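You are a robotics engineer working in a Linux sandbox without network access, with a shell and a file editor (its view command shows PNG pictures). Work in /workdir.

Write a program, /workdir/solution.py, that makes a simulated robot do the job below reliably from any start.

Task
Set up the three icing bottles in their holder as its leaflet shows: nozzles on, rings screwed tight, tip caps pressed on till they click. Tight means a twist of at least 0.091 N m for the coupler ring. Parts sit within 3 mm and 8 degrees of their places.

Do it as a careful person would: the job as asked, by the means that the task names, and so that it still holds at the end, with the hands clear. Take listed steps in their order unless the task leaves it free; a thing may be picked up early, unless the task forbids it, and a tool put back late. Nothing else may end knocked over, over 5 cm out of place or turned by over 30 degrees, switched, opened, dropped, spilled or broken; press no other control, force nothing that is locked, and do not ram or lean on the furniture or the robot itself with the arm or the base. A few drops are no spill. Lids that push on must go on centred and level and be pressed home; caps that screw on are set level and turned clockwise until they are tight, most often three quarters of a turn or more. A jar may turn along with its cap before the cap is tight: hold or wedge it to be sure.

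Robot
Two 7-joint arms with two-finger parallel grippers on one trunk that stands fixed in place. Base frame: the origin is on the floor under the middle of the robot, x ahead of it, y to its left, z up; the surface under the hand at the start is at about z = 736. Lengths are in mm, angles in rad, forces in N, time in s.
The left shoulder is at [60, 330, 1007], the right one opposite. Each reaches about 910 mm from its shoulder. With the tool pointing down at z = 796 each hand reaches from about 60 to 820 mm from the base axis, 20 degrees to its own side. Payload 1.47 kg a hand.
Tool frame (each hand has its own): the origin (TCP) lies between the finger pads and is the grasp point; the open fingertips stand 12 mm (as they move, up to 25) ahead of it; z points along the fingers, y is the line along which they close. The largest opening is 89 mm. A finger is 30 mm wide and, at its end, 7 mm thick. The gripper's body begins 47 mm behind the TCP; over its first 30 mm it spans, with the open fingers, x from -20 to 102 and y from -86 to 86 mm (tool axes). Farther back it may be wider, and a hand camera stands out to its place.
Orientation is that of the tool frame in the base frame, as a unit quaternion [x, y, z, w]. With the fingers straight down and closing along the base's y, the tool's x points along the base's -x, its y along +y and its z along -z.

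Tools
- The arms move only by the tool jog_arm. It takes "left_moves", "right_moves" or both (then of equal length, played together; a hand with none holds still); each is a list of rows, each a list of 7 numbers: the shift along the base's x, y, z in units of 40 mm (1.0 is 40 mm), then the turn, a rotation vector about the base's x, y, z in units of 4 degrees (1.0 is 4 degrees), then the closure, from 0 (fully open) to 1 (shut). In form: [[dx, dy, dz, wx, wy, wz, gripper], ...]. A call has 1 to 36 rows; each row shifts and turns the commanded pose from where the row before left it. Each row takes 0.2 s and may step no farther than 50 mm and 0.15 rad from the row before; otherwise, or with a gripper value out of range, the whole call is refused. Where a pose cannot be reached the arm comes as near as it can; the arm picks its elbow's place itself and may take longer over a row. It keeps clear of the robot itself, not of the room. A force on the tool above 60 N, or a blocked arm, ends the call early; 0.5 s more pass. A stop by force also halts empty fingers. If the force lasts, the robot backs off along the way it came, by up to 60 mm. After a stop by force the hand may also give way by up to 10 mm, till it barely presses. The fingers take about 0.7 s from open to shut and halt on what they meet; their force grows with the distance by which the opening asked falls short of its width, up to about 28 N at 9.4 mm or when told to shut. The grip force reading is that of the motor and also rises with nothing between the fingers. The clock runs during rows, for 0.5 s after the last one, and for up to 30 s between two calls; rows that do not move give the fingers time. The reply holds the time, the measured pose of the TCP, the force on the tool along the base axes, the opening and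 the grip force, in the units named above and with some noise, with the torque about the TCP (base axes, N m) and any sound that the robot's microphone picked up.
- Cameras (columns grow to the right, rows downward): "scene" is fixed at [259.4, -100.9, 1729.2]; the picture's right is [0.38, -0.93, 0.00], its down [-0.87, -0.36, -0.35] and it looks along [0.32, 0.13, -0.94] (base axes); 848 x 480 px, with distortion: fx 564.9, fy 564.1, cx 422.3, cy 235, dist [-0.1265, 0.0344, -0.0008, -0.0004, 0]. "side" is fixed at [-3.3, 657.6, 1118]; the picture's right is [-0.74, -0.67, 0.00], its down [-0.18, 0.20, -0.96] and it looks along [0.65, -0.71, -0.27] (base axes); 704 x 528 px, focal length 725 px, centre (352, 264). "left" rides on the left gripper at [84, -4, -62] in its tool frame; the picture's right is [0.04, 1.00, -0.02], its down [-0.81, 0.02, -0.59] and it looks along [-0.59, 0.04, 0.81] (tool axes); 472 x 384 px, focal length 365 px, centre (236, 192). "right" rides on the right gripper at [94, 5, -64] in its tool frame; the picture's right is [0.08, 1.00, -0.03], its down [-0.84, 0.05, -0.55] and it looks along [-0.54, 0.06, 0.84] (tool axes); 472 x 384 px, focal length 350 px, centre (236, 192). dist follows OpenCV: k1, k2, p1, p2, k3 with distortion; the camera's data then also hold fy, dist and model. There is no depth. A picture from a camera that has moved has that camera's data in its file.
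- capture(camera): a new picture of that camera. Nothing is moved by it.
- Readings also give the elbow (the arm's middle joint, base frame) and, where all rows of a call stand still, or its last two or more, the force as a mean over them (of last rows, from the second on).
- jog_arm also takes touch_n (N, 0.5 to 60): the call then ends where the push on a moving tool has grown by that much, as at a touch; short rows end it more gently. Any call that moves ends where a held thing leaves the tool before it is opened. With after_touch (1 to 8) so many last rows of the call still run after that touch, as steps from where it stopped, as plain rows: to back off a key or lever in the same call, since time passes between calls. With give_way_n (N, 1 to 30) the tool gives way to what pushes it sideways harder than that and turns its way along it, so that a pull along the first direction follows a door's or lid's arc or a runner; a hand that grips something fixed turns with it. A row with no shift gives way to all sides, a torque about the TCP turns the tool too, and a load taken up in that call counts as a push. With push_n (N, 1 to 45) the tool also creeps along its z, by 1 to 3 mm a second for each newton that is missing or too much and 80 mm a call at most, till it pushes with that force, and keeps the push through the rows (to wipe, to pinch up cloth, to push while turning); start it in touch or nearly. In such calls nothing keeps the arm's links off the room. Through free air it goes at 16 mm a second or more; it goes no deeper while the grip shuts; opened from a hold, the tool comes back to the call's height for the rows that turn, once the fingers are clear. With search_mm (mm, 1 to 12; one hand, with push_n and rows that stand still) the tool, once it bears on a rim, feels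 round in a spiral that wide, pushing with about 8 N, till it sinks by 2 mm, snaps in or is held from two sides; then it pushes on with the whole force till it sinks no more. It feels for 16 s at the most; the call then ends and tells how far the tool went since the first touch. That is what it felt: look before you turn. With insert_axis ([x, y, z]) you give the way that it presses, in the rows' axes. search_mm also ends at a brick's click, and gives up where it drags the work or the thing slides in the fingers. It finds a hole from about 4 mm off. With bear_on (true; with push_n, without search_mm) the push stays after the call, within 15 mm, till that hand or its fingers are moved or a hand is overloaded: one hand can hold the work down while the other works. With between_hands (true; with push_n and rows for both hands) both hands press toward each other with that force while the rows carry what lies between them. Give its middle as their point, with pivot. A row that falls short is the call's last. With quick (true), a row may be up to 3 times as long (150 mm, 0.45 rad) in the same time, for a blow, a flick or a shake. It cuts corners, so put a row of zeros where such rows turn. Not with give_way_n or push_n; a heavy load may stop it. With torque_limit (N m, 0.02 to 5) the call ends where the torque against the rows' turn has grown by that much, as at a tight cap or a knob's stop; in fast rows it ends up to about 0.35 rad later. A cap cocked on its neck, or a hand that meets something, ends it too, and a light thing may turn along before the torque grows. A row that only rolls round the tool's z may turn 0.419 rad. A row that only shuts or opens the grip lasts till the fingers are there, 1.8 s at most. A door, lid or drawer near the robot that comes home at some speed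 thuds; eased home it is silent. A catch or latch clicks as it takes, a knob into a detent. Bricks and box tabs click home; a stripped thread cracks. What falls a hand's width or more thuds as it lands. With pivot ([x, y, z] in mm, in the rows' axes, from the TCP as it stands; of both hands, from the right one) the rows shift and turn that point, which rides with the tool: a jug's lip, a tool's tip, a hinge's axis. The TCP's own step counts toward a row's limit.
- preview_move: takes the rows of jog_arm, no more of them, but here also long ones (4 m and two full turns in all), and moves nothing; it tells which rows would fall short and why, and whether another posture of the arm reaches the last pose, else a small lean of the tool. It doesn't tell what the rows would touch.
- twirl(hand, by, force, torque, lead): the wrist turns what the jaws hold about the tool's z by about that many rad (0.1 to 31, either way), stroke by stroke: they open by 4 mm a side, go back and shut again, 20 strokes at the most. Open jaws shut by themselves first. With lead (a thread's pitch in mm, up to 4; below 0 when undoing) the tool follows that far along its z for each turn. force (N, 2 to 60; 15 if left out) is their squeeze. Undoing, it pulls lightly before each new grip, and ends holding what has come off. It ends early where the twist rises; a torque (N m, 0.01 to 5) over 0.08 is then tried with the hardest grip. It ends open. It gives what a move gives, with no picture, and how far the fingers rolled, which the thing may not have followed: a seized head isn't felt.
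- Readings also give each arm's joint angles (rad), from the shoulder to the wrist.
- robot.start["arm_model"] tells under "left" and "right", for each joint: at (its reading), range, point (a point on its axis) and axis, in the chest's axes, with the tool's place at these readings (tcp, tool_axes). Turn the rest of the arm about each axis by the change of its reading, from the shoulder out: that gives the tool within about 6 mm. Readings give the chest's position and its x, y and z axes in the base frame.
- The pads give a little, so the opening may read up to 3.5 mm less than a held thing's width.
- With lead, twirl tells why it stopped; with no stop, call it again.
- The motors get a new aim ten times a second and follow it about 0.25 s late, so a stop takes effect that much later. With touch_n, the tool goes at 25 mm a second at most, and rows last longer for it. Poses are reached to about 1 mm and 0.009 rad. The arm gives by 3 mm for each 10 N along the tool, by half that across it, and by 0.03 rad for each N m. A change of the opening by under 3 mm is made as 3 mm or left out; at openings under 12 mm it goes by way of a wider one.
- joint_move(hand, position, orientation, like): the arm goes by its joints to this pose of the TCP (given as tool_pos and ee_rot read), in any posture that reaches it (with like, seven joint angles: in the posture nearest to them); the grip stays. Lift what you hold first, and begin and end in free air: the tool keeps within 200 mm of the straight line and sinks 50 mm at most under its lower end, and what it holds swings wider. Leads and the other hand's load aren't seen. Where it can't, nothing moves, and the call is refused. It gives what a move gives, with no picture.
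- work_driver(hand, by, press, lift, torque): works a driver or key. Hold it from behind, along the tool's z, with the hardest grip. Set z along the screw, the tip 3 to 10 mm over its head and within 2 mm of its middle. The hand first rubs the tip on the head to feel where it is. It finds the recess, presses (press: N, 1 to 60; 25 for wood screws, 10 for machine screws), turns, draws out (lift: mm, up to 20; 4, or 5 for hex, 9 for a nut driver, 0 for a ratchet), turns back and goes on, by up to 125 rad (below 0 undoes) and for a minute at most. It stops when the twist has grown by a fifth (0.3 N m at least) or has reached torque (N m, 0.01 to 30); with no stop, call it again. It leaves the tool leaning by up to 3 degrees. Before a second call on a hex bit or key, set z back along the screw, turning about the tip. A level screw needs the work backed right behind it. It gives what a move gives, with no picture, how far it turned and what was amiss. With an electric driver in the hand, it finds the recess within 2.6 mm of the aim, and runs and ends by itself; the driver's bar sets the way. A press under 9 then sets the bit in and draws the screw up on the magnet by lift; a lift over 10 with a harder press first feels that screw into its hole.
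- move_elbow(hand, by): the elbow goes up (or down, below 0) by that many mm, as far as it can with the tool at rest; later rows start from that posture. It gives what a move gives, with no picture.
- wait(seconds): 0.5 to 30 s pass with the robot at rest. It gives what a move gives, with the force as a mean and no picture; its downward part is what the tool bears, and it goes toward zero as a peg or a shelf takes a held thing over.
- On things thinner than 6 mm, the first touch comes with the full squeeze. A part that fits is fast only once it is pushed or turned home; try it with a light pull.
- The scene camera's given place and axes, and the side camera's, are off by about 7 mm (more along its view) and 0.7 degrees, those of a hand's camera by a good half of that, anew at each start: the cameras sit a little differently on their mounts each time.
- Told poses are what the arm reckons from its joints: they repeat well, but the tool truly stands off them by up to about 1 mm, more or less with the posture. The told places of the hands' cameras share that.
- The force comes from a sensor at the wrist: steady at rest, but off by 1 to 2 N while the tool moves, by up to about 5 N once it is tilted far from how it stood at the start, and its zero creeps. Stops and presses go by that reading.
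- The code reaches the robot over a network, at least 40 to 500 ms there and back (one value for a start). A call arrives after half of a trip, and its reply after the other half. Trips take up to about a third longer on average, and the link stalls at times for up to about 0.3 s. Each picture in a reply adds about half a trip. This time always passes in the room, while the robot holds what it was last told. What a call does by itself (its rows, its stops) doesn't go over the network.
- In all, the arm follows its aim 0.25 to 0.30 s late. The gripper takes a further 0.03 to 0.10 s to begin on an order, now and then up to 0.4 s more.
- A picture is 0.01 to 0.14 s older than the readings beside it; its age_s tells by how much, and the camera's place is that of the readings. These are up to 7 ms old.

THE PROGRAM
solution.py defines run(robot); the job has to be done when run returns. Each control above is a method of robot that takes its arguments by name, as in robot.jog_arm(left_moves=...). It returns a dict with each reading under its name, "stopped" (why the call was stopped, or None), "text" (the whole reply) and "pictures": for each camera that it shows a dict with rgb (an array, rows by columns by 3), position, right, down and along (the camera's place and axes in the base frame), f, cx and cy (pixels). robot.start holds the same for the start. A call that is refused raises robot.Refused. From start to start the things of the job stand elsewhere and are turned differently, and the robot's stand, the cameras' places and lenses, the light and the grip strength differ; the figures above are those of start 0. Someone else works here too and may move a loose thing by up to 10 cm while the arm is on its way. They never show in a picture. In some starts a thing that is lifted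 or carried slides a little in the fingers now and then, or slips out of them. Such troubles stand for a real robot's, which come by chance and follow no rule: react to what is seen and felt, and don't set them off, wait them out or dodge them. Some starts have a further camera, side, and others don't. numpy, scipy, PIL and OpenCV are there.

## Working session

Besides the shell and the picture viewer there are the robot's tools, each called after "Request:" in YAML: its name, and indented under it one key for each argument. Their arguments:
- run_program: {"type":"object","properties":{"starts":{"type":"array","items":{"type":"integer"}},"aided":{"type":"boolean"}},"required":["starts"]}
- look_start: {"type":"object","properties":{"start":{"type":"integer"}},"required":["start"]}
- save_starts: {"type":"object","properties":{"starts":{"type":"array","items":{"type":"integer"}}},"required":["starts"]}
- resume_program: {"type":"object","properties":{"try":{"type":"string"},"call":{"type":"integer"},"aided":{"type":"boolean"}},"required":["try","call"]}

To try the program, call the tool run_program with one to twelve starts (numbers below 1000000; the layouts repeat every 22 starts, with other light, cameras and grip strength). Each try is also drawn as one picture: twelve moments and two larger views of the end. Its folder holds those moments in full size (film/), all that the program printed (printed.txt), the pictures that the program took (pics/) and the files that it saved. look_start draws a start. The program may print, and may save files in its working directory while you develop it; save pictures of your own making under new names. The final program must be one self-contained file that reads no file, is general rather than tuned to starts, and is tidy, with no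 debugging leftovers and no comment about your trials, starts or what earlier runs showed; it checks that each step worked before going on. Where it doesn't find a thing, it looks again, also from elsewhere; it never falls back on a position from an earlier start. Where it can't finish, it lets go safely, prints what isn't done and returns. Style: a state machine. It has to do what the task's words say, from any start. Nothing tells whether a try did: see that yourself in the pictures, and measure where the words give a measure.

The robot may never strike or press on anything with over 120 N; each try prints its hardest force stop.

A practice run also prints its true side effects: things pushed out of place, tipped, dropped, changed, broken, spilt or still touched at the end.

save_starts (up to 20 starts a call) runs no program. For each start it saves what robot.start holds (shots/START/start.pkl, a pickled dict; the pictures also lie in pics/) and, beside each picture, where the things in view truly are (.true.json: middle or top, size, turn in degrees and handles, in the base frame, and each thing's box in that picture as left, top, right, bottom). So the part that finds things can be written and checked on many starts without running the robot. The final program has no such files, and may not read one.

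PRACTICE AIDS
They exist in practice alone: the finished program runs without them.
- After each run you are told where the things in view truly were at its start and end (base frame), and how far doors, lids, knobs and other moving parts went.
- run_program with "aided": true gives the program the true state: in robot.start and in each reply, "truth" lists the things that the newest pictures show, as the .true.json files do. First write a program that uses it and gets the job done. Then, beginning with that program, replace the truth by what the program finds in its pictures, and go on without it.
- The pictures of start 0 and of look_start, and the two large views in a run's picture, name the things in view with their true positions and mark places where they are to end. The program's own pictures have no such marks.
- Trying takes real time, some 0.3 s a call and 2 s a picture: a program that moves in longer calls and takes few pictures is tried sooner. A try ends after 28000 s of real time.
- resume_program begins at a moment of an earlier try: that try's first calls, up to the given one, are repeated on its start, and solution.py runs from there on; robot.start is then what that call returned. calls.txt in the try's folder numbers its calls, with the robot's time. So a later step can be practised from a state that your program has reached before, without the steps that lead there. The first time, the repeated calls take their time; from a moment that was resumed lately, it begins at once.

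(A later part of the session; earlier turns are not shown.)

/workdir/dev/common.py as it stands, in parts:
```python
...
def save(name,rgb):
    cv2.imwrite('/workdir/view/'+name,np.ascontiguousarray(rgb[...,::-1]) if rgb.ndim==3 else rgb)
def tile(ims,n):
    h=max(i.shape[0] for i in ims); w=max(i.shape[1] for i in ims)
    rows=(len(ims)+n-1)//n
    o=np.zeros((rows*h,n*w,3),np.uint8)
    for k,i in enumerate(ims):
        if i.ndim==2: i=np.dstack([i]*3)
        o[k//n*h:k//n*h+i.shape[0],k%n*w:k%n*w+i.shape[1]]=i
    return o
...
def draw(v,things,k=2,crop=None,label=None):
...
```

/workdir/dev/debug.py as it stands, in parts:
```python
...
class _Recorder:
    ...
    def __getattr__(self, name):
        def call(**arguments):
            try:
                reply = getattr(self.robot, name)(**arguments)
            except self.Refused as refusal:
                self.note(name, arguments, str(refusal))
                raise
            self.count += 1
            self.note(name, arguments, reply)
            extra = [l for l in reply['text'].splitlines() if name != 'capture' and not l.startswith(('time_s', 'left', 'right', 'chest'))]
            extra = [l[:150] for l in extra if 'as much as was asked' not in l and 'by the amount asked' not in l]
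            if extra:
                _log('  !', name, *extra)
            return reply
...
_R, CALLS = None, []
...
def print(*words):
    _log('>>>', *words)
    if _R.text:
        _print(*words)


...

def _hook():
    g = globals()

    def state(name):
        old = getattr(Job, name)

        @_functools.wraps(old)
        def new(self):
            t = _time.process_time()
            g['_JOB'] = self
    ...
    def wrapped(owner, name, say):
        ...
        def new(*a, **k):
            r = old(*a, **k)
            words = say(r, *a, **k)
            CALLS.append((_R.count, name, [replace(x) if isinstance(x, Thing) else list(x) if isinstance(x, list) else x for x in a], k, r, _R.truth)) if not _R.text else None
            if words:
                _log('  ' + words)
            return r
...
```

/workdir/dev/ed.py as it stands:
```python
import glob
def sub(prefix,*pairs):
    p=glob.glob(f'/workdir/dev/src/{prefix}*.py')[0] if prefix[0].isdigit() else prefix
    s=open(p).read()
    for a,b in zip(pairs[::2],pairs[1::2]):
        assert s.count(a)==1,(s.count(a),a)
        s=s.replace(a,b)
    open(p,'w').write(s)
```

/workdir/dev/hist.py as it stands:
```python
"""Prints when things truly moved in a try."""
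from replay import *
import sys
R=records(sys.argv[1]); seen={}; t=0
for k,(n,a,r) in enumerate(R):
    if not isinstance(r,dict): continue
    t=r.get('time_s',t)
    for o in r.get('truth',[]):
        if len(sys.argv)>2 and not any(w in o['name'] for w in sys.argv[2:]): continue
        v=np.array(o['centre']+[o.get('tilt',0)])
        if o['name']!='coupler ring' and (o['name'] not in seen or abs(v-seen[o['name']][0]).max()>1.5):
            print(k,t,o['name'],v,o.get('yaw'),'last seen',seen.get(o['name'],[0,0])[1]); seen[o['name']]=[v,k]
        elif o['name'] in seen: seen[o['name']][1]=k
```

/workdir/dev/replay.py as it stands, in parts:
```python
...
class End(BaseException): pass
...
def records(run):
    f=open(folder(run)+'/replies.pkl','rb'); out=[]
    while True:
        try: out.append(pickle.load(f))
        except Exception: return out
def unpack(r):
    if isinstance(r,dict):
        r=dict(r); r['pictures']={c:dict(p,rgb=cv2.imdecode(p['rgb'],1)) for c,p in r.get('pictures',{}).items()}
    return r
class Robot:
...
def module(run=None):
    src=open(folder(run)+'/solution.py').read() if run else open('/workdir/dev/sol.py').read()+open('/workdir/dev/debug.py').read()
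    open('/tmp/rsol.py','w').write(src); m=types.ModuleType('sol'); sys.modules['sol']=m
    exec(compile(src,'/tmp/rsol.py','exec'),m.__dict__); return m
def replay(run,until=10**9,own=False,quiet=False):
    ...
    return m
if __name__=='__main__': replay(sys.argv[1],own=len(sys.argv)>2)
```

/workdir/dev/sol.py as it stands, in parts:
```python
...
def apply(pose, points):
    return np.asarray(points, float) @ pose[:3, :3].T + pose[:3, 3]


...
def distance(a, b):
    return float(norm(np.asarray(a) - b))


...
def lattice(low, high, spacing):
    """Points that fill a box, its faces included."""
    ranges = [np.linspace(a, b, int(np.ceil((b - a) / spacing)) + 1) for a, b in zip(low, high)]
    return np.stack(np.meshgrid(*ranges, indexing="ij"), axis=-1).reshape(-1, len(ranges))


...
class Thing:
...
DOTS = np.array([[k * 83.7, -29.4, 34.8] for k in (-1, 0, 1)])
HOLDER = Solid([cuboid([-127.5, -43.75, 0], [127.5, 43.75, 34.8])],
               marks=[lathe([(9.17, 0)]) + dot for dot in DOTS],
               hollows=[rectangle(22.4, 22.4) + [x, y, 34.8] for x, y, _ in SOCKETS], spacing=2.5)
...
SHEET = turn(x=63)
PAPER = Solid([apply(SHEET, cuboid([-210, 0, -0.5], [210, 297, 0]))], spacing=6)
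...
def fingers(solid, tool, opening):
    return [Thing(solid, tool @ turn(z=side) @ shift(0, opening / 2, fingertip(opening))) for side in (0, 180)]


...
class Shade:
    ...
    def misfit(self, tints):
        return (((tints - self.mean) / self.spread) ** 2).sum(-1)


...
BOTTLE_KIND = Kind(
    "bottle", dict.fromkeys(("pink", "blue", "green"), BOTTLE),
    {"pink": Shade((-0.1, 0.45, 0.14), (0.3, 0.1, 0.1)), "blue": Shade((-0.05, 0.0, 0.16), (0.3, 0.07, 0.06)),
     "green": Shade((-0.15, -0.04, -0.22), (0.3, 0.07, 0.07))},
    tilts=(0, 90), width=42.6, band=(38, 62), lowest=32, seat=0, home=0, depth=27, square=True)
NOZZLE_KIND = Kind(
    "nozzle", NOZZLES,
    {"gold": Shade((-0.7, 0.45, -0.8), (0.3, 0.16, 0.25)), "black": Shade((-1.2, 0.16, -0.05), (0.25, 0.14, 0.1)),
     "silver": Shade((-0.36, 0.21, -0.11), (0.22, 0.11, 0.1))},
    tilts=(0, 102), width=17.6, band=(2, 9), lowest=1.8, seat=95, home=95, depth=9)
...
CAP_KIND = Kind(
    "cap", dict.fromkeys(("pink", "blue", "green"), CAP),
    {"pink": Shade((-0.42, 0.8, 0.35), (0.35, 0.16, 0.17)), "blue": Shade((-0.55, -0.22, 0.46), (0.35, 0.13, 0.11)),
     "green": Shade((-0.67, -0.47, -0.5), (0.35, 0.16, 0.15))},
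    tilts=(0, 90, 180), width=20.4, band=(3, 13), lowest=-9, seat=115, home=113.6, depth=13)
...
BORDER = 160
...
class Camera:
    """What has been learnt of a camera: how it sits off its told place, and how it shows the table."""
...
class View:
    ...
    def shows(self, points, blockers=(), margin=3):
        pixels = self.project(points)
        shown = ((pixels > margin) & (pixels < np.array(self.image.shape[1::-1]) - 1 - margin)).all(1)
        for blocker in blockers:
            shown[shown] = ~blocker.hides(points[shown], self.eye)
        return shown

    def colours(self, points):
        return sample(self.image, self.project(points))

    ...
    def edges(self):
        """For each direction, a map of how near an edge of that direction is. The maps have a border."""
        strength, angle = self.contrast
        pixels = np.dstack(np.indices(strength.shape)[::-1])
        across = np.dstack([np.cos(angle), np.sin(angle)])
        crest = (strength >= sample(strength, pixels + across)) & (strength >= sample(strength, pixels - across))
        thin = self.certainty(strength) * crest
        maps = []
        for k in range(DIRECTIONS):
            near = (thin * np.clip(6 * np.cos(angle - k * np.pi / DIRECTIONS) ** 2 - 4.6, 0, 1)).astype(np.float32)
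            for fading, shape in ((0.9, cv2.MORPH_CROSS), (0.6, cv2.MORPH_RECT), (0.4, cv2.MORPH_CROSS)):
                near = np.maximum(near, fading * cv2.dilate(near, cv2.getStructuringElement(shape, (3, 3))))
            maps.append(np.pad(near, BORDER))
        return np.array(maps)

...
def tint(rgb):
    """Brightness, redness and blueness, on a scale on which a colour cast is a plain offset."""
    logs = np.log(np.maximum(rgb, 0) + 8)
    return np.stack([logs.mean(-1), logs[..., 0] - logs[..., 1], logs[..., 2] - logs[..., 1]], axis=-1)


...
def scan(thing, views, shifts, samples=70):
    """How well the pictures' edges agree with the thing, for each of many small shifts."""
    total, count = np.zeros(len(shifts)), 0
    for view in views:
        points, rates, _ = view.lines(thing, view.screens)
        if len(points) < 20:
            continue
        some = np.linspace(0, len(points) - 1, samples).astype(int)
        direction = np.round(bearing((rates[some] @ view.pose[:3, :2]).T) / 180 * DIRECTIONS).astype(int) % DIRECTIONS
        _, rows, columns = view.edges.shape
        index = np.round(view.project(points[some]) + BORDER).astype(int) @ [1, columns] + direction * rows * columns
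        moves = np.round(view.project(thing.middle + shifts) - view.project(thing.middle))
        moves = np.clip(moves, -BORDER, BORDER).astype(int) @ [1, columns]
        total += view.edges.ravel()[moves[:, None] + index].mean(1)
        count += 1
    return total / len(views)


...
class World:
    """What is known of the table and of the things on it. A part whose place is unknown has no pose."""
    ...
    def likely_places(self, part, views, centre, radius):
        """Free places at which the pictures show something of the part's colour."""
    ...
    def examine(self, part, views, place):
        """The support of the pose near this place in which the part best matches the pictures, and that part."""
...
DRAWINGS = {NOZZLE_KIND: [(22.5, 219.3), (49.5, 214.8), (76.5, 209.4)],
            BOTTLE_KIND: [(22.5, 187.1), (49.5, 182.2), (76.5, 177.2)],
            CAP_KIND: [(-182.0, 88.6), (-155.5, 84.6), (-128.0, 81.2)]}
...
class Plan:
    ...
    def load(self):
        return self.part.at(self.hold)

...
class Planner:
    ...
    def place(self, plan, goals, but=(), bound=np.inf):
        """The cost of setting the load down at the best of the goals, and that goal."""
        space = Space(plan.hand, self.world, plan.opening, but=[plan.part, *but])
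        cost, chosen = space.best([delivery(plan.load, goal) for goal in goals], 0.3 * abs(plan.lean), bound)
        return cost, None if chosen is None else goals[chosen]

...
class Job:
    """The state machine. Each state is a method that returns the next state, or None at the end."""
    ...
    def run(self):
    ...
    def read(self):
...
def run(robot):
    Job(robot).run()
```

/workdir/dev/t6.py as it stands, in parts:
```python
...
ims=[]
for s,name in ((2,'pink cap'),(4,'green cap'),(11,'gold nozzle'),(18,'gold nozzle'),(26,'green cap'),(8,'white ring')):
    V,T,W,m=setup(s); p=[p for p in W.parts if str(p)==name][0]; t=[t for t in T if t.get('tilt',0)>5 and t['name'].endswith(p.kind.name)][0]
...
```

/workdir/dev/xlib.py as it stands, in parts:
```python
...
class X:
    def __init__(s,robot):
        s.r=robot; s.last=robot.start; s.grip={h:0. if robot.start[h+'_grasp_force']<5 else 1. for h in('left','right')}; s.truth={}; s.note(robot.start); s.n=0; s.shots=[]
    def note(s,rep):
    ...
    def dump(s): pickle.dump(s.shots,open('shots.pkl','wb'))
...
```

```bash
cd /workdir && grep -n "TAKE" runs/010_start1/log.txt | sed -n '4,10p'; sed -n '/TAKE.*nozzle/,$p' runs/010_start1/log.txt | grep -B3 "touch 5" | head -20 | cut -c1-130; echo; sed -n '/TAKE.*nozzle/,$p' runs/010_start3/log.txt | head -8 | cut -c1-130; cd dev; python3 - <<'E'
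from replay import *; from common import *
R=records('010_start1')
for k,(n,a,r) in enumerate(R):
    if 331<=k<=338 or 192<=k<=195:
        print(k,n,[x for x in a if 'moves' not in x],r.get('right_tool_pos'),r.get('right_opening'),r.get('right_contact_force'),r['stopped'] and 'STOP',[(o['centre'],o['foot_top_z'],o['size']) for o in r['truth'] if o['name']=='nozzle board'])
R3=records('010_start3')
for k in range(143,148):
    n,a,r=R3[k]; print(k,n,[x for x in a if 'moves' not in x],r.get('right_tool_pos'),r.get('right_opening'),r.get('right_contact_force'),r['stopped'] and 'STOP',[(o['centre'],o['foot_top_z']) for o in r['truth'] if o['name']=='nozzle board'])
ims=[]
for k in (333,335,375,379,383,387):
    r=unpack(R[k][2]); 
    if r['pictures']: ims.append(r['pictures']['right']['rgb'])
save('a.png',tile(ims,3))
E
```

```text
116:[252 #164] TAKE silver nozzle right lean 12 cost 7 socket 1 
127:[283 #187] TAKE gold nozzle right lean 0 cost 5 socket 0 
138:[309 #206] TAKE black nozzle right lean 0 cost 0 socket 2 
149:[333 #225] TAKE white ring right lean 0 cost 0 socket 0 
165:[402 #260] TAKE white ring right lean 0 cost 0 socket 1 
181:[469 #294] TAKE white ring right lean 0 cost 0 socket 2 
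197:[537 #328] TAKE blue cap right lean 0 cost 0 socket 1 

[225 #134] TAKE black nozzle right lean 12 cost 10 socket 2 
[237 #141]   track black nozzle 0.66 by [ 0.2 -0.4 -0.6 -0.   0.  -0.4] err [-0.2 -0.6 -0.5] tilt 0/0
[241 #143]   track black nozzle 0.68 by [-0.2  0.1 -0.7 -0.  -0.  -0. ] err [-0.4 -0.5 -1.2] tilt 0/0
[246 #146] PUT_ON
[251 #150]   load 0.54 by [0.  0.4 0.  0.  0.2 0. ] err [-0.9 -0.4 -1.6] tilt 0/1 open 16.8
[251 #150]   track green bottle 0.65 by [ 0.  -1.3  0.   0.   0.   1.7] err [-0.9 -0.2 -1. ] tilt 0/0
[253 #152]   load 0.50 by [ 0.2  0.2  0.   0.   0.2 -0. ] err [-0.7 -0.8 -1.5] tilt 0/1 open 16.8
[253 #152]   track green bottle 0.56 by [-0.   0.1  0.   0.   0.   1.6] err [-0.9 -0.1 -1. ] tilt 0/0
192 capture ['camera'] None None None None [([585.0, -450.0, 749.0], [745.0, 752.0], [183.0, 193.0, 7.0])]
193 jog_arm ['touch_n'] [680.3, -422.5, 777.5] 30.5 [0.3, -0.4, 0.5] None [([585.0, -450.0, 749.0], [745.0, 752.0], [183.0, 193.0, 7.0])]
194 jog_arm [] [680.9, -422.5, 779.1] 16.8 [0.4, -0.1, 2.9] None [([586.0, -449.0, 749.0], [745.0, 752.0], [183.0, 193.0, 7.0])]
195 jog_arm [] [679.5, -422.1, 821.7] 16.8 [0.1, 0.3, -0.5] None [([586.0, -449.0, 749.0], [745.0, 752.0], [183.0, 193.0, 7.0])]
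331 jog_arm [] [523.8, -439.1, 849.4] 30.0 [0.4, -0.1, 0.7] None [([585.0, -449.0, 749.0], [745.0, 752.0], [183.0, 193.0, 7.0])]
332 capture ['camera'] None None None None [([585.0, -449.0, 749.0], [745.0, 752.0], [183.0, 193.0, 7.0])]
333 jog_arm ['touch_n'] [522.9, -438.9, 795.8] 30.0 [0.0, 0.2, 0.7] None [([585.0, -449.0, 749.0], [745.0, 752.0], [183.0, 193.0, 7.0])]
334 capture ['camera'] None None None None [([585.0, -449.0, 749.0], [745.0, 752.0], [183.0, 193.0, 7.0])]
335 jog_arm ['touch_n'] [521.8, -438.9, 777.4] 30.0 [-0.1, 0.0, 0.8] None [([585.0, -449.0, 749.0], [745.0, 752.0], [183.0, 193.0, 7.0])]
336 jog_arm [] [521.9, -439.0, 777.7] 20.0 [-0.1, -0.1, 1.0] None [([586.0, -448.0, 749.0], [745.0, 752.0], [183.0, 193.0, 7.0])]
337 jog_arm [] [521.9, -438.7, 822.4] 20.0 [0.2, 0.0, 0.0] None [([586.0, -448.0, 749.0], [745.0, 752.0], [183.0, 193.0, 7.0])]
338 jog_arm [] [522.1, -438.9, 904.3] 20.0 [0.0, 0.0, -0.2] None [([586.0, -448.0, 749.0], [745.0, 752.0], [183.0, 193.0, 7.0])]
143 jog_arm ['touch_n'] [657.5, -225.1, 790.8] 30.0 [0.4, 0.0, -0.3] None [([612.0, -256.0, 741.0], [737.0, 745.0])]
144 capture ['camera'] None None None None [([612.0, -256.0, 741.0], [737.0, 745.0])]
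145 jog_arm ['touch_n'] [660.5, -225.1, 772.5] 30.0 [0.2, 0.3, 0.3] None [([612.0, -256.0, 741.0], [736.0, 745.0])]
146 jog_arm [] [660.6, -225.7, 773.4] 16.8 [0.4, 0.1, 2.0] None [([613.0, -259.0, 741.0], [736.0, 745.0])]
147 jog_arm [] [659.6, -226.0, 817.1] 16.8 [0.2, -0.1, -0.6] None [([613.0, -259.0, 741.0], [736.0, 745.0])]
```

View /workdir/view/a.png

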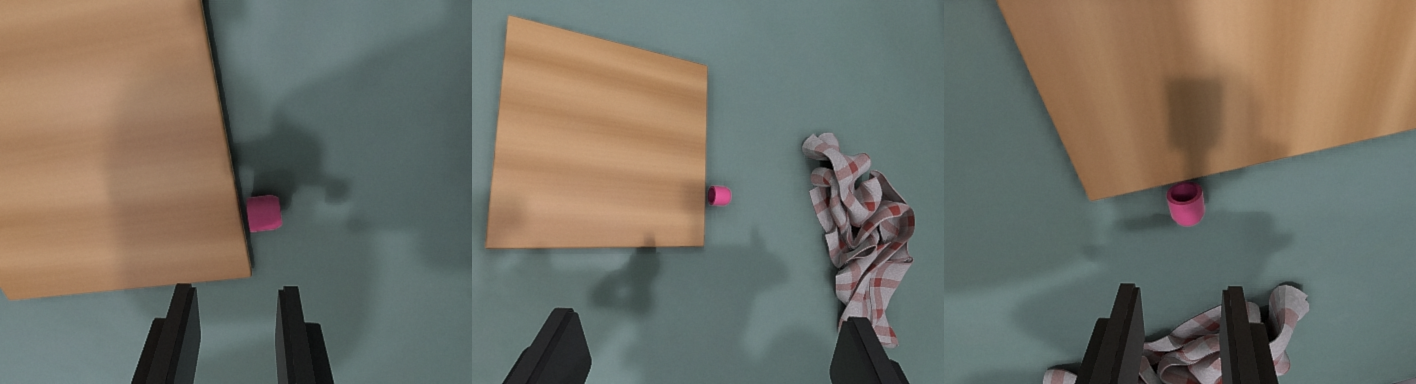

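```bash
cd /workdir/dev; cat > t9.py <<'E'
from replay import *; from common import *
import sys
ims=[]
for run,until,name in(('010_start1',384,'pink cap'),('010_start11',171,'pink bottle')):
    m=module(run); globals().update({k:v for k,v in m.__dict__.items() if k[0]!='_' and k not in('print','run')})
    ex=World.examine; L=[]
    def ex2(self,part,views,place):
        r=ex(self,part,views,place)
        t=[t for t in m._R.truth if t['name'].startswith('pink') and t['name'].endswith(part.kind.name)]
        if str(part)==name and t and distance(t[0]['centre'][:2],place[:2])<45 and (part.kind.square or m._R.count>300):
            o=[ex(self,replace(part,kind=replace(part.kind,tilts=(tl,))),views,place) for tl in part.kind.tilts]
            L.append((m._R.count,place-t[0]['centre'],[(round(s,2),round(p.tilt),p.middle-t[0]['centre']) for s,p in o if p]))
            if len(ims)<10 and o[1][1]: ims.extend(draw(v,[o[1][1]],2 if part.kind.square else 6,(t[0]['centre'],75 if part.kind.square else 25)) for v in views)
        return r
    World.examine=ex2
    import io,contextlib
    try:
        with contextlib.redirect_stdout(io.StringIO()): m.run(Robot(run,until),save=False)
    except End as e: pass
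    for l in L: print(l)
save('a.png',tile(ims,4))
E
python3 t9.py
```

```text
bash:  3604 Killed                     python3 t9.py
```

View /workdir/view/a.png

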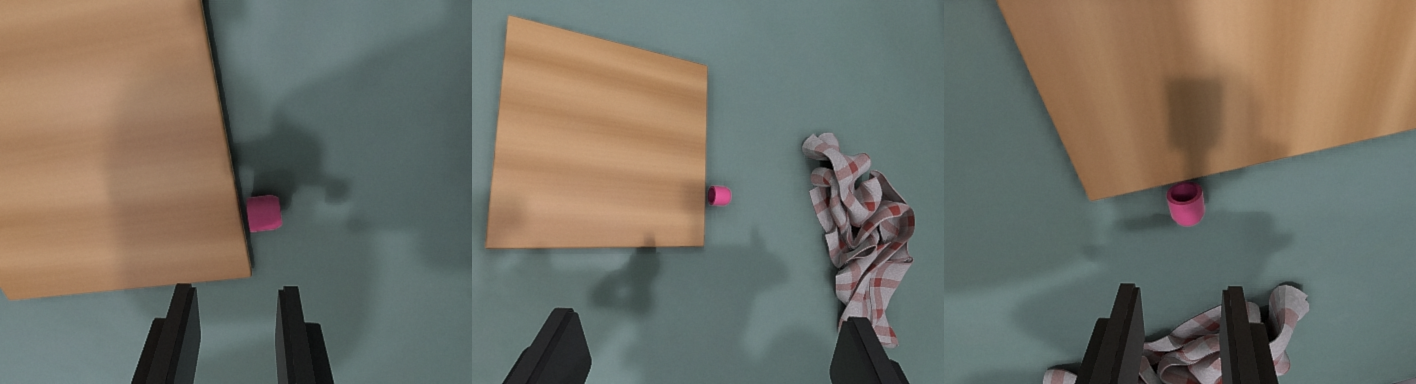

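```bash
cd /workdir/dev; free -m | head -2; python3 - <<'E'
import ed
ed.sub('30',"maps.append(np.pad(near, BORDER))","maps.append(np.pad(near * 255, BORDER).astype(np.uint8))",
"""    total, count = np.zeros(len(shifts)), 0""","""    total = np.zeros(len(shifts))""",
"""        count += 1
    return total / len(views)""","""    return total / 255 / len(views)""")
ed.sub('debug.py',"            words = say(r, *a, **k)\n","            words = say(r, *a, **k)\n            _trim()\n",
"def _hook():\n","""def _trim():
    for call in CALLS[-40:-6]:
        for x in call[2]:
            for v in x if isinstance(x, list) else [x]:
                if isinstance(v, View) and call[0] < _R.count - 4:
                    for key in ('edges', 'slopes', 'contrast', 'background', 'roundness'):
                        v.__dict__.pop(key, None)


def _hook():
""")
ed.sub('t9.py',"    ex=World.examine;","    m.CALLS=type('L',(list,),{'append':lambda s,x:0})()\n    ex=World.examine;")
E
python3 t9.py
```

```text
               total        used        free      shared  buff/cache   available
Mem:            3983         369        3703          13          69        3613
(383, array([ -0.2,   3.3, -10.4]), [(np.float64(0.78), 11, array([0.3, 1.5, 2.1])), (np.float64(0.73), 90, array([ 0.5,  0.9, -0.4])), (np.float64(0.51), 170, array([ 1. ,  1.1, -1.9]))])
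```

View /workdir/view/a.png

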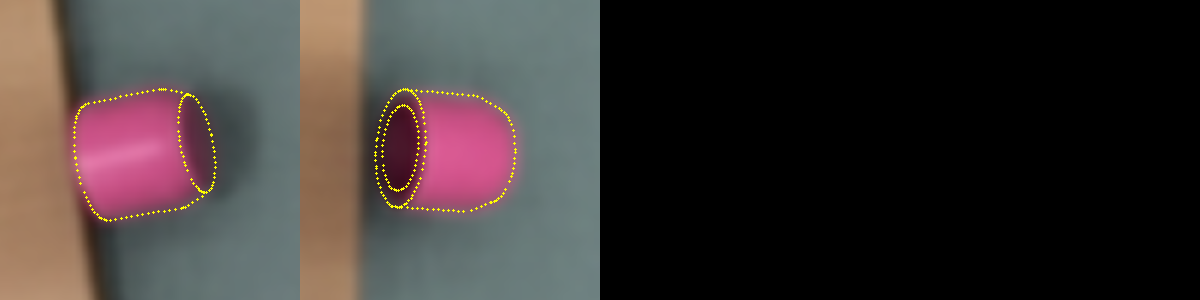

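```bash
cd /workdir/dev; cat > t9.py <<'E'
from replay import *; from common import *
m=replay('010_start11',171,own=False,quiet=True); globals().update({k:v for k,v in m.__dict__.items() if k[0]!='_' and k not in('print','run')})
ims=[]; W=m._JOB.world
for n,name,a,k,r,T in m.CALLS:
    if name=='search' and str(a[1])=='pink bottle':
        c=np.array([792,415,753.]); vs=a[2]; sh=[bool(v.shows(c[None],v.screens)[0]) for v in vs]
        print(n,a[3],sh)
        if all(sh):
            p=replace(a[1],pose=None); W.parts=[q for q in W.parts if str(q)!='pink bottle']
            for pl in W.likely_places(p,vs,a[3],a[4]): s,f=W.examine(p,vs,pl); print('   ',pl-c,round(s,2))
            ims+=[draw(v,[],1) for v in vs]
ims=ims[:4]+[cv2.resize(draw(W.chart.view,[],1),(472,267))]
save('a.png',tile(ims,3))
E
python3 t9.py
```

```text
end of record
41 [531.7 393.4 733.6] [False, False]
49 [ 496.7 -464.1  733.6] [False, False]
57 [ 424.2 -464.1  733.6] [False, False]
63 [ 546.7 -389.1  733.6] [False, False]
69 [ 464.2 -464.1  733.6] [False, False]
75 [ 496.7 -464.1  733.6] [False, False]
81 [ 609.2 -289.1  733.6] [False, False]
88 [ 400.  -550.   733.6] [False, False]
96 [ 400.  -330.   733.6] [False, False]
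104 [ 400.  -110.   733.6] [False, False]
113 [400.  110.  733.6] [False, False]
121 [400.  330.  733.6] [False, False]
129 [400.  550.  733.6] [False, True]
137 [ 600.  -550.   733.6] [False, False]
143 [ 600.  -330.   733.6] [False, False]
149 [ 600.  -110.   733.6] [False, False]
158 [600.  110.  733.6] [False, False]
164 [600.  330.  733.6] [True, False]
170 [600.  550.  733.6] [False, True]
```

View /workdir/view/a.png

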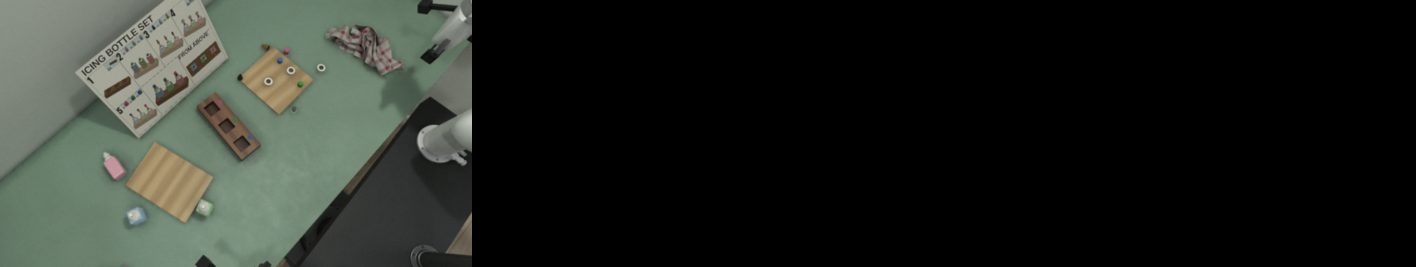

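```bash
cd /workdir/dev; cat > cache.py <<'E'
"""Collects, for recorded tries, the world after calibration with the leaflet view and the second scene picture."""
from replay import *; import os,io,contextlib
def collect(run):
    m=module(run); out={}
    def rl(leaflet,view): out['leaf']=view; return old(leaflet,view)
    old=m.read_leaflet; m.read_leaflet=rl
    def st(self,target): raise End()
    m.Job.stereo=st
    try:
        with contextlib.redirect_stdout(io.StringIO()): m.run(Robot(run),save=False)
    except End: pass
    W=m._JOB.world; pack=lambda v:dict({k:x for k,x in v.__dict__.items() if k in('tool','opening','focal','centre','told','image')},mount=v.camera.mount,table=v.camera.table)
    T=[]
    for n,a,r in records(run)[:45]:
        for t in r.get('truth',[]):
            if not any(o['name']==t['name'] and np.abs(np.subtract(o['centre'],t['centre'])).max()<4 for o in T): T.append(t)
    pickle.dump(dict(holder=(W.holder.pose,W.holder.size),leaflet=W.leaflet.pose,leaf=pack(out['leaf']),scene=pack(W.chart.view),truth=T,start=unpack(records(run)[0][2]),dots=m._JOB.dots),open(f'/workdir/dev/cache/{run}.pkl','wb'))
def view(d):
    import sol
    v=object.__new__(sol.View); v.__dict__.update(d); v.camera=sol.Camera(d['mount'],d['table']); v.screens=[] if v.tool is None else sol.fingers(sol.FINGER_SHADE,v.tool,v.opening); return v
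def cached():
    for f in sorted(glob.glob('/workdir/dev/cache/*.pkl')):
        d=pickle.load(open(f,'rb')); d['leaf'],d['scene']=view(d['leaf']),view(d['scene']); yield os.path.basename(f)[:-4],d
if __name__=='__main__':
    os.makedirs('cache',exist_ok=True)
    for r in sys.argv[1:]: collect(os.path.basename(r))
E
python3 cache.py ../runs/009* ../runs/010*; python3 build.py; cat > t9.py <<'E'
from cache import *; from common import *; from sol import *
ims=[]
for name,d in cached():
    v=d['leaf']; ims.append(draw(v,[Thing(PAPER,d['leaflet'])],1,label=name))
save('a.png',tile(ims,3))
E
python3 t9.py
```

```text
Traceback (most recent call last):
  File "/workdir/dev/cache.py", line 26, in <module>
    for r in sys.argv[1:]: collect(os.path.basename(r))
                           ~~~~~~~^^^^^^^^^^^^^^^^^^^^^
  File "/workdir/dev/cache.py", line 15, in collect
    for t in r.get('truth',[]):
             ^^^^^
AttributeError: 'str' object has no attribute 'get'
```

View /workdir/view/a.png

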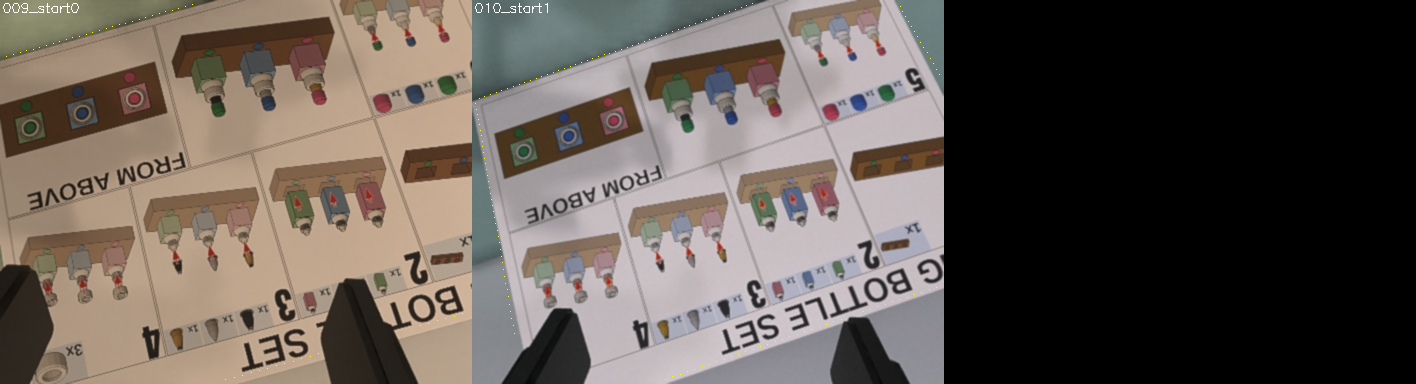

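```bash
cd /workdir/dev; grep -h ">>>" ../runs/010*/log.txt | grep -v "put_on\|take\|one" | cut -c1-400; sed -i "s/for t in r.get('truth',\[\]):/for t in ([] if isinstance(r,str) else r.get('truth',[])):/" cache.py; python3 cache.py ../runs/010*; cat > t9.py <<'E'
from cache import *; from common import *; from sol import *
ims=[]
for name,d in cached():
    v=d['leaf']; sheet=d['leaflet']@SHEET
    o=[]
    for (x0,x1,y0,y1) in((-5,105,150,240),(-205,-95,25,115)):
        X,Y=np.meshgrid(np.arange(x0,x1,.5),np.arange(y1,y0,-.5)); im=v.colours(apply(sheet,np.dstack([X,Y,0*X]))).clip(0,255).astype(np.uint8)
        for k in DRAWINGS.values():
            for x,y in k: cv2.circle(im,(int((x-x0)*2),int((y1-y)*2)),1,(0,255,255),-1)
        o.append(im)
    ims.append(np.hstack(o))
save('a.png',tile(ims,3))
E
python3 t9.py
```

```text
(no output)
```

View /workdir/view/a.png

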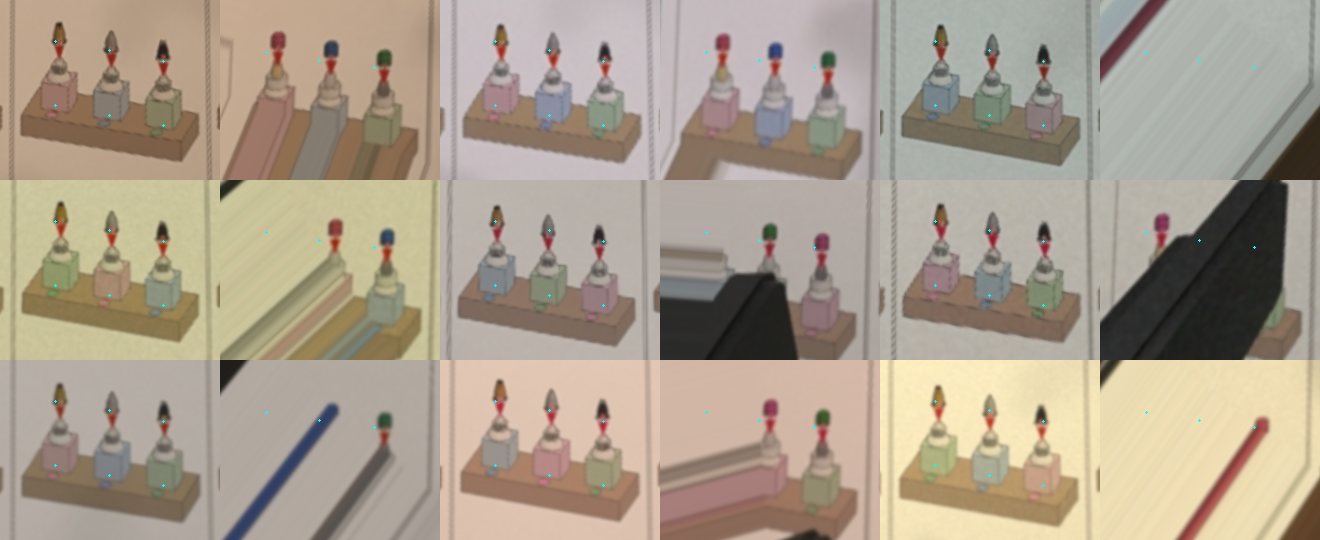

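```bash
cd /workdir/dev; cat > t9.py <<'E'
from cache import *; from common import *; from sol import *
ims=[]
for name,d in cached():
    v=d['leaf']; sheet=d['leaflet']@SHEET
    x0,x1,y0,y1=-95,65,10,140
    X,Y=np.meshgrid(np.arange(x0,x1,.5),np.arange(y1,y0,-.5)); im=v.colours(apply(sheet,np.dstack([X,Y,0*X]))).clip(0,255).astype(np.uint8)
    ims.append(im)
save('a.png',tile(ims[:8],4))
for r in glob.glob('../runs/010*'):
    for k,(n,a,x) in enumerate(records(os.path.basename(r))):
        if isinstance(x,str): print(r,k,n,a,x)
E
python3 t9.py
```

```text
../runs/010_start18 38 joint_move {'hand': 'left', 'position': [-14.028493583896534, 308.1724588736843, 940.849820893557], 'like': [-2.747374562744623, -0.8555817060025753, 0.0, 2.832089230638048, -0.18927837941051573, 1.8623118373358583, 2.2180340266484624], 'orientation': [0.7364010970705117, -0.5771909003056985, 0.3529300317355613, 0.0021169640477914707]} it found no way there; nothing moved
../runs/010_start3 40 joint_move {'hand': 'left', 'position': [95.56512114018625, 288.76069133792043, 887.3639319113997], 'like': [0.7951892851722064, -1.0075644269105966, -0.015, 3.0068175489835083, 0.0092706501432408, 1.7141579035831778, 0.022327579864579228], 'orientation': [0.8895945149635501, -0.35910262006410626, -0.2634258556555432, -0.10135938921483882]} it found no way there; nothing moved
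../runs/010_start11 36 joint_move {'hand': 'right', 'position': [92.98869075180994, -264.000888310223, 937.731083886775], 'like': [0.5253634688885085, -0.7574374148576921, 0.0, 2.811172043813043, 0.15870118501464603, 1.8525265924756853, -2.2112845534224346], 'orientation': [0.19381258562172132, 0.904393756211542, -0.18853426885512328, -0.3300961145597822]} it found no way there; nothing moved
```

View /workdir/view/a.png

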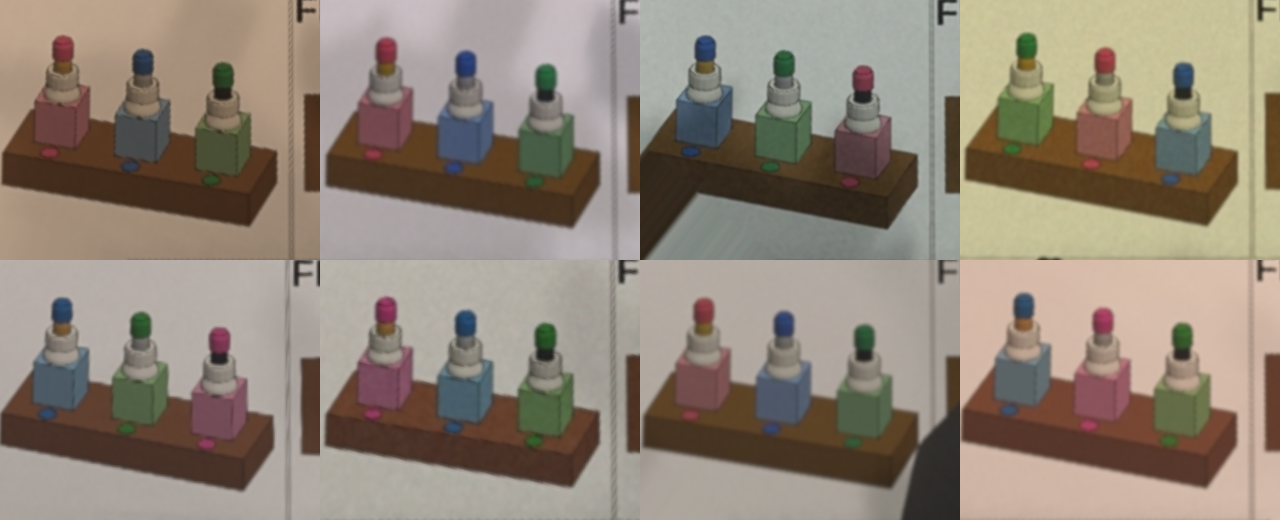

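```bash
cd /workdir/dev; cat > src/47_leaflet.py <<'E'
# Where the leaflet's picture of the finished set draws the parts of its first column, in mm from the middle of
# the sheet's lower edge, how far on its other columns lie, and the tints of its inks against the paper's.
DRAWINGS = {CAP_KIND: (-62, 115, 0), NOZZLE_KIND: (-62, 106.2, 0), BOTTLE_KIND: (-65, 75.5, 0), HOLDER: (-68.5, 62.8, 0)}
COLUMNS = np.outer(range(3), (40.1, -6.8, 0))
INKS = {"pink": (-0.6, 0.7, 0.3), "blue": (-0.85, -0.4, 0.45), "green": (-0.9, -0.6, -0.5)}
METAL_INKS = {"gold": (-0.7, 0.3, -0.6), "silver": (-0.35, 0.0, 0.0), "black": (-1.3, 0.0, 0.0)}


def read_leaflet(leaflet, view):
    """The colours that the leaflet gives the dots and each kind of part, column by column, or None if it is unclear."""
    sheet, shifts = leaflet.pose @ SHEET, lattice([-18, -18, 0], [18, 18, 0], 0.75)
    paper = np.median(tint(view.colours(apply(sheet, lattice([-80, 105, 0], [45, 140, 0], 3)))), axis=0)
    misfits, orders = {}, {}
    for subject, spot in DRAWINGS.items():
        inks, strength = METAL_INKS if subject is NOZZLE_KIND else INKS, 0.55 if subject is BOTTLE_KIND else 1
        tints = tint(view.colours(apply(sheet, shifts[:, None] + spot + COLUMNS))) - paper
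        orders[subject] = list(itertools.permutations(inks))
        printed = strength * np.array([[inks[colour] for colour in order] for order in orders[subject]])
        misfits[subject] = (((tints[:, None] - printed) / (0.3, 0.2, 0.2) / strength) ** 2).sum((2, 3))
    best = np.argmin(sum(misfit.min(1) for misfit in misfits.values()))
    ranked = np.sort([misfit[best] for misfit in misfits.values()], axis=1)
    if (ranked[:, 1] < 1.4 * ranked[:, 0]).any():
        return None
    return {subject: orders[subject][misfit[best].argmin()] for subject, misfit in misfits.items()}


def dot_colours(holder, views):
    tints = np.median([view.tints(apply(holder.frame, DOTS)) for view in views], axis=0)
    shades = CAP_KIND.shades
    return min(itertools.permutations(shades), key=lambda order: sum(shades[c].misfit(t) for c, t in zip(order, tints)))


E
python3 build.py; cat > t9.py <<'E'
from cache import *; from common import *; import sol; from sol import *
src=open('src/47_leaflet.py').read().replace("    if (ranked","    print(shifts[best],ranked[:,:2].round(0).tolist()); L.append([tint(view.colours(apply(sheet,shifts[best]+sp+COLUMNS)))[np.argsort(orders[s][misfits[s][best].argmin()])]-paper for s,sp in DRAWINGS.items()])\n    if (ranked"); L=[]; exec(src)
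for name,d in cached():
    r=read_leaflet(Thing(PAPER,d['leaflet']),d['leaf']); print('   ',name,r and [' '.join(c[:2] for c in o) for o in r.values()],d['dots'])
print(np.mean(L,0).reshape(4,9)); print(np.std(L,0).reshape(4,9))
E
python3 t9.py
```

```text
[-0.75  0.75  0.  ] [[1.0, 43.0], [1.0, 20.0], [11.0, 44.0], [0.0, 42.0]]
    009_start0 ['pi bl gr', 'go si bl', 'pi bl gr', 'pi bl gr'] ('pink', 'blue', 'green')
[2.25 0.75 0.  ] [[2.0, 51.0], [1.0, 18.0], [9.0, 58.0], [2.0, 50.0]]
    010_start1 ['pi bl gr', 'go si bl', 'pi bl gr', 'pi bl gr'] ('pink', 'blue', 'green')
[-0.75  0.75  0.  ] [[1.0, 44.0], [1.0, 20.0], [19.0, 57.0], [2.0, 46.0]]
    010_start11 ['bl gr pi', 'go si bl', 'bl gr pi', 'bl gr pi'] ('blue', 'green', 'pink')
[-1.5   2.25  0.  ] [[1.0, 50.0], [2.0, 22.0], [6.0, 50.0], [1.0, 50.0]]
    010_start18 ['gr pi bl', 'go si bl', 'gr pi bl', 'gr pi bl'] ('green', 'pink', 'blue')
[-1.5  -0.75  0.  ] [[1.0, 47.0], [1.0, 20.0], [8.0, 45.0], [1.0, 44.0]]
    010_start2 ['bl gr pi', 'go si bl', 'bl gr pi', 'bl gr pi'] ('blue', 'green', 'pink')
[2.25 0.75 0.  ] [[3.0, 55.0], [2.0, 18.0], [7.0, 51.0], [1.0, 46.0]]
    010_start21 ['pi bl gr', 'go si bl', 'pi bl gr', 'pi bl gr'] ('pink', 'blue', 'green')
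[-0.75  0.    0.  ] [[2.0, 45.0], [1.0, 21.0], [9.0, 46.0], [2.0, 46.0]]
    010_start26 ['pi bl gr', 'go si bl', 'pi bl gr', 'pi bl gr'] ('pink', 'blue', 'green')
[-0.75  1.5   0.  ] [[2.0, 48.0], [1.0, 20.0], [8.0, 45.0], [2.0, 45.0]]
    010_start3 ['bl pi gr', 'go si bl', 'bl pi gr', 'bl pi gr'] ('blue', 'pink', 'green')
[-1.5 -1.5  0. ] [[1.0, 46.0], [1.0, 20.0], [10.0, 48.0], [1.0, 44.0]]
    010_start8 ['gr bl pi', 'go si bl', 'gr bl pi', 'gr bl pi'] ('green', 'blue', 'pink')
[[-0.86 -0.41  0.45 -1.01 -0.64 -0.47 -0.64  0.74  0.31]
 [-1.4   0.    0.03 -0.74  0.21 -0.54 -0.49 -0.    0.01]
 [-0.65 -0.2   0.18 -0.72 -0.24 -0.27 -0.65  0.35  0.11]
 [-0.82 -0.31  0.4  -0.96 -0.55 -0.48 -0.66  0.7   0.26]]
[[0.04 0.07 0.07 0.07 0.05 0.1  0.04 0.05 0.12]
 [0.04 0.08 0.04 0.05 0.04 0.1  0.03 0.01 0.01]
 [0.06 0.04 0.04 0.03 0.02 0.04 0.08 0.04 0.07]
 [0.07 0.04 0.07 0.03 0.05 0.06 0.1  0.04 0.1 ]]
```

```bash
cd /workdir/dev; python3 - <<'E'
import ed
ed.sub('47','INKS = {"pink": (-0.6, 0.7, 0.3), "blue": (-0.85, -0.4, 0.45), "green": (-0.9, -0.6, -0.5)}\nMETAL_INKS = {"gold": (-0.7, 0.3, -0.6), "silver": (-0.35, 0.0, 0.0), "black": (-1.3, 0.0, 0.0)}',
'''BRIGHT_INKS = {"pink": (-0.65, 0.7, 0.3), "blue": (-0.85, -0.35, 0.4), "green": (-1.0, -0.6, -0.5)}
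INKS = {CAP_KIND: BRIGHT_INKS, HOLDER: BRIGHT_INKS,
        BOTTLE_KIND: {"pink": (-0.65, 0.35, 0.1), "blue": (-0.65, -0.2, 0.2), "green": (-0.7, -0.25, -0.25)},
        NOZZLE_KIND: {"gold": (-0.75, 0.25, -0.55), "silver": (-0.5, 0.0, 0.0), "black": (-1.4, 0.0, 0.0)}}''',
"        inks, strength = METAL_INKS if subject is NOZZLE_KIND else INKS, 0.55 if subject is BOTTLE_KIND else 1\n","",
"permutations(inks))","permutations(INKS[subject]))",
"strength * np.array([[inks[colour]","np.array([[INKS[subject][colour]",
"(0.3, 0.2, 0.2) / strength)","(0.3, 0.2, 0.2))",
"1.4 * ranked[:, 0]","2 * ranked[:, 0]")
from replay import *; from common import *
def show(run,a,b,s):
    R=records(run)
    for k in range(a,b):
        n,x,r=R[k]
        if n!='capture': print(k,n,np.sum(x.get(s+'_moves',[[0]*7]),0)[:3]*40,r[s+'_tool_pos'],r[s+'_opening'],r[s+'_grasp_force'],r[s+'_contact_force'],r[s+'_moment'],(r['stopped'] or '')[30:60],[o['centre'] for o in r['truth'] if o['name']=='green icing bottle'])
show('010_start21',181,187,'left'); show('009_start0',322,329,'right')
E
```

```text
181 jog_arm [ -0.34  -0.43 -17.94] [548.4, 349.1, 796.5] 54.0 0.2 [0.1, 0.1, 0.5] [-0.04, 0.04, 0.01] the force on the tool changed  [[549.0, 349.0, 790.0]]
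182 jog_arm [0.  0.  1.5] [548.3, 349.1, 797.6] 54.0 0.0 [-0.1, 0.1, 0.0] [-0.03, 0.01, 0.01]  [[549.0, 349.0, 790.0]]
183 jog_arm [0. 0. 0.] [548.5, 349.1, 797.8] 42.3 27.3 [-0.4, 0.0, 0.5] [-0.06, 0.0, 0.0]  [[549.0, 349.0, 790.0]]
184 jog_arm [ 0.  0. 45.] [548.6, 349.1, 844.9] 23.5 27.6 [-0.7, -0.3, 2.3] [0.02, 0.11, 0.01] the held thing left the tool;  [[549.0, 349.0, 790.0]]
185 jog_arm [0. 0. 0.] [548.8, 349.0, 844.9] 32.8 0.0 [-0.1, 0.1, -0.2] [-0.03, 0.01, 0.0]  [[549.0, 349.0, 790.0]]
186 jog_arm [ 0.  0. 60.] [549.2, 349.0, 904.6] 32.8 0.0 [-0.1, 0.2, 0.0] [-0.03, 0.01, 0.01]  [[549.0, 349.0, 790.0]]
322 jog_arm [  0.8   -1.39 -40.43] [485.8, -80.3, 908.6] 20.4 28.1 [0.0, 0.4, -0.2] [-0.06, -0.01, 0.0]  [[485.0, -79.0, 796.0]]
324 jog_arm [ -0.14   0.22 -29.22] [486.2, -79.8, 885.2] 20.4 27.3 [-0.4, 0.3, 1.1] [-0.06, -0.02, 0.0]  the force on the tool changed [[485.0, -79.0, 797.0]]
325 jog_arm [  0.    0.  -12.8] [488.1, -78.2, 884.2] 20.4 27.6 [-0.4, -0.3, 1.3] [-0.04, 0.03, 0.0]  the force on the tool changed [[487.0, -79.0, 797.0]]
326 jog_arm [0. 0. 0.] [488.1, -78.2, 884.1] 30.5 0.0 [0.1, 0.2, 0.1] [-0.03, 0.0, 0.0]  [[485.0, -79.0, 796.0]]
327 jog_arm [ 0.    0.   22.09] [487.8, -78.7, 905.7] 30.5 0.1 [-0.4, 0.4, -0.5] [-0.05, -0.07, -0.01]  [[485.0, -79.0, 796.0]]
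328 jog_arm [ 0.44  0.61 40.61] [488.1, -77.3, 946.6] 30.5 0.1 [0.2, 0.4, -0.3] [-0.05, 0.02, 0.0]  [[485.0, -79.0, 796.0]]
```

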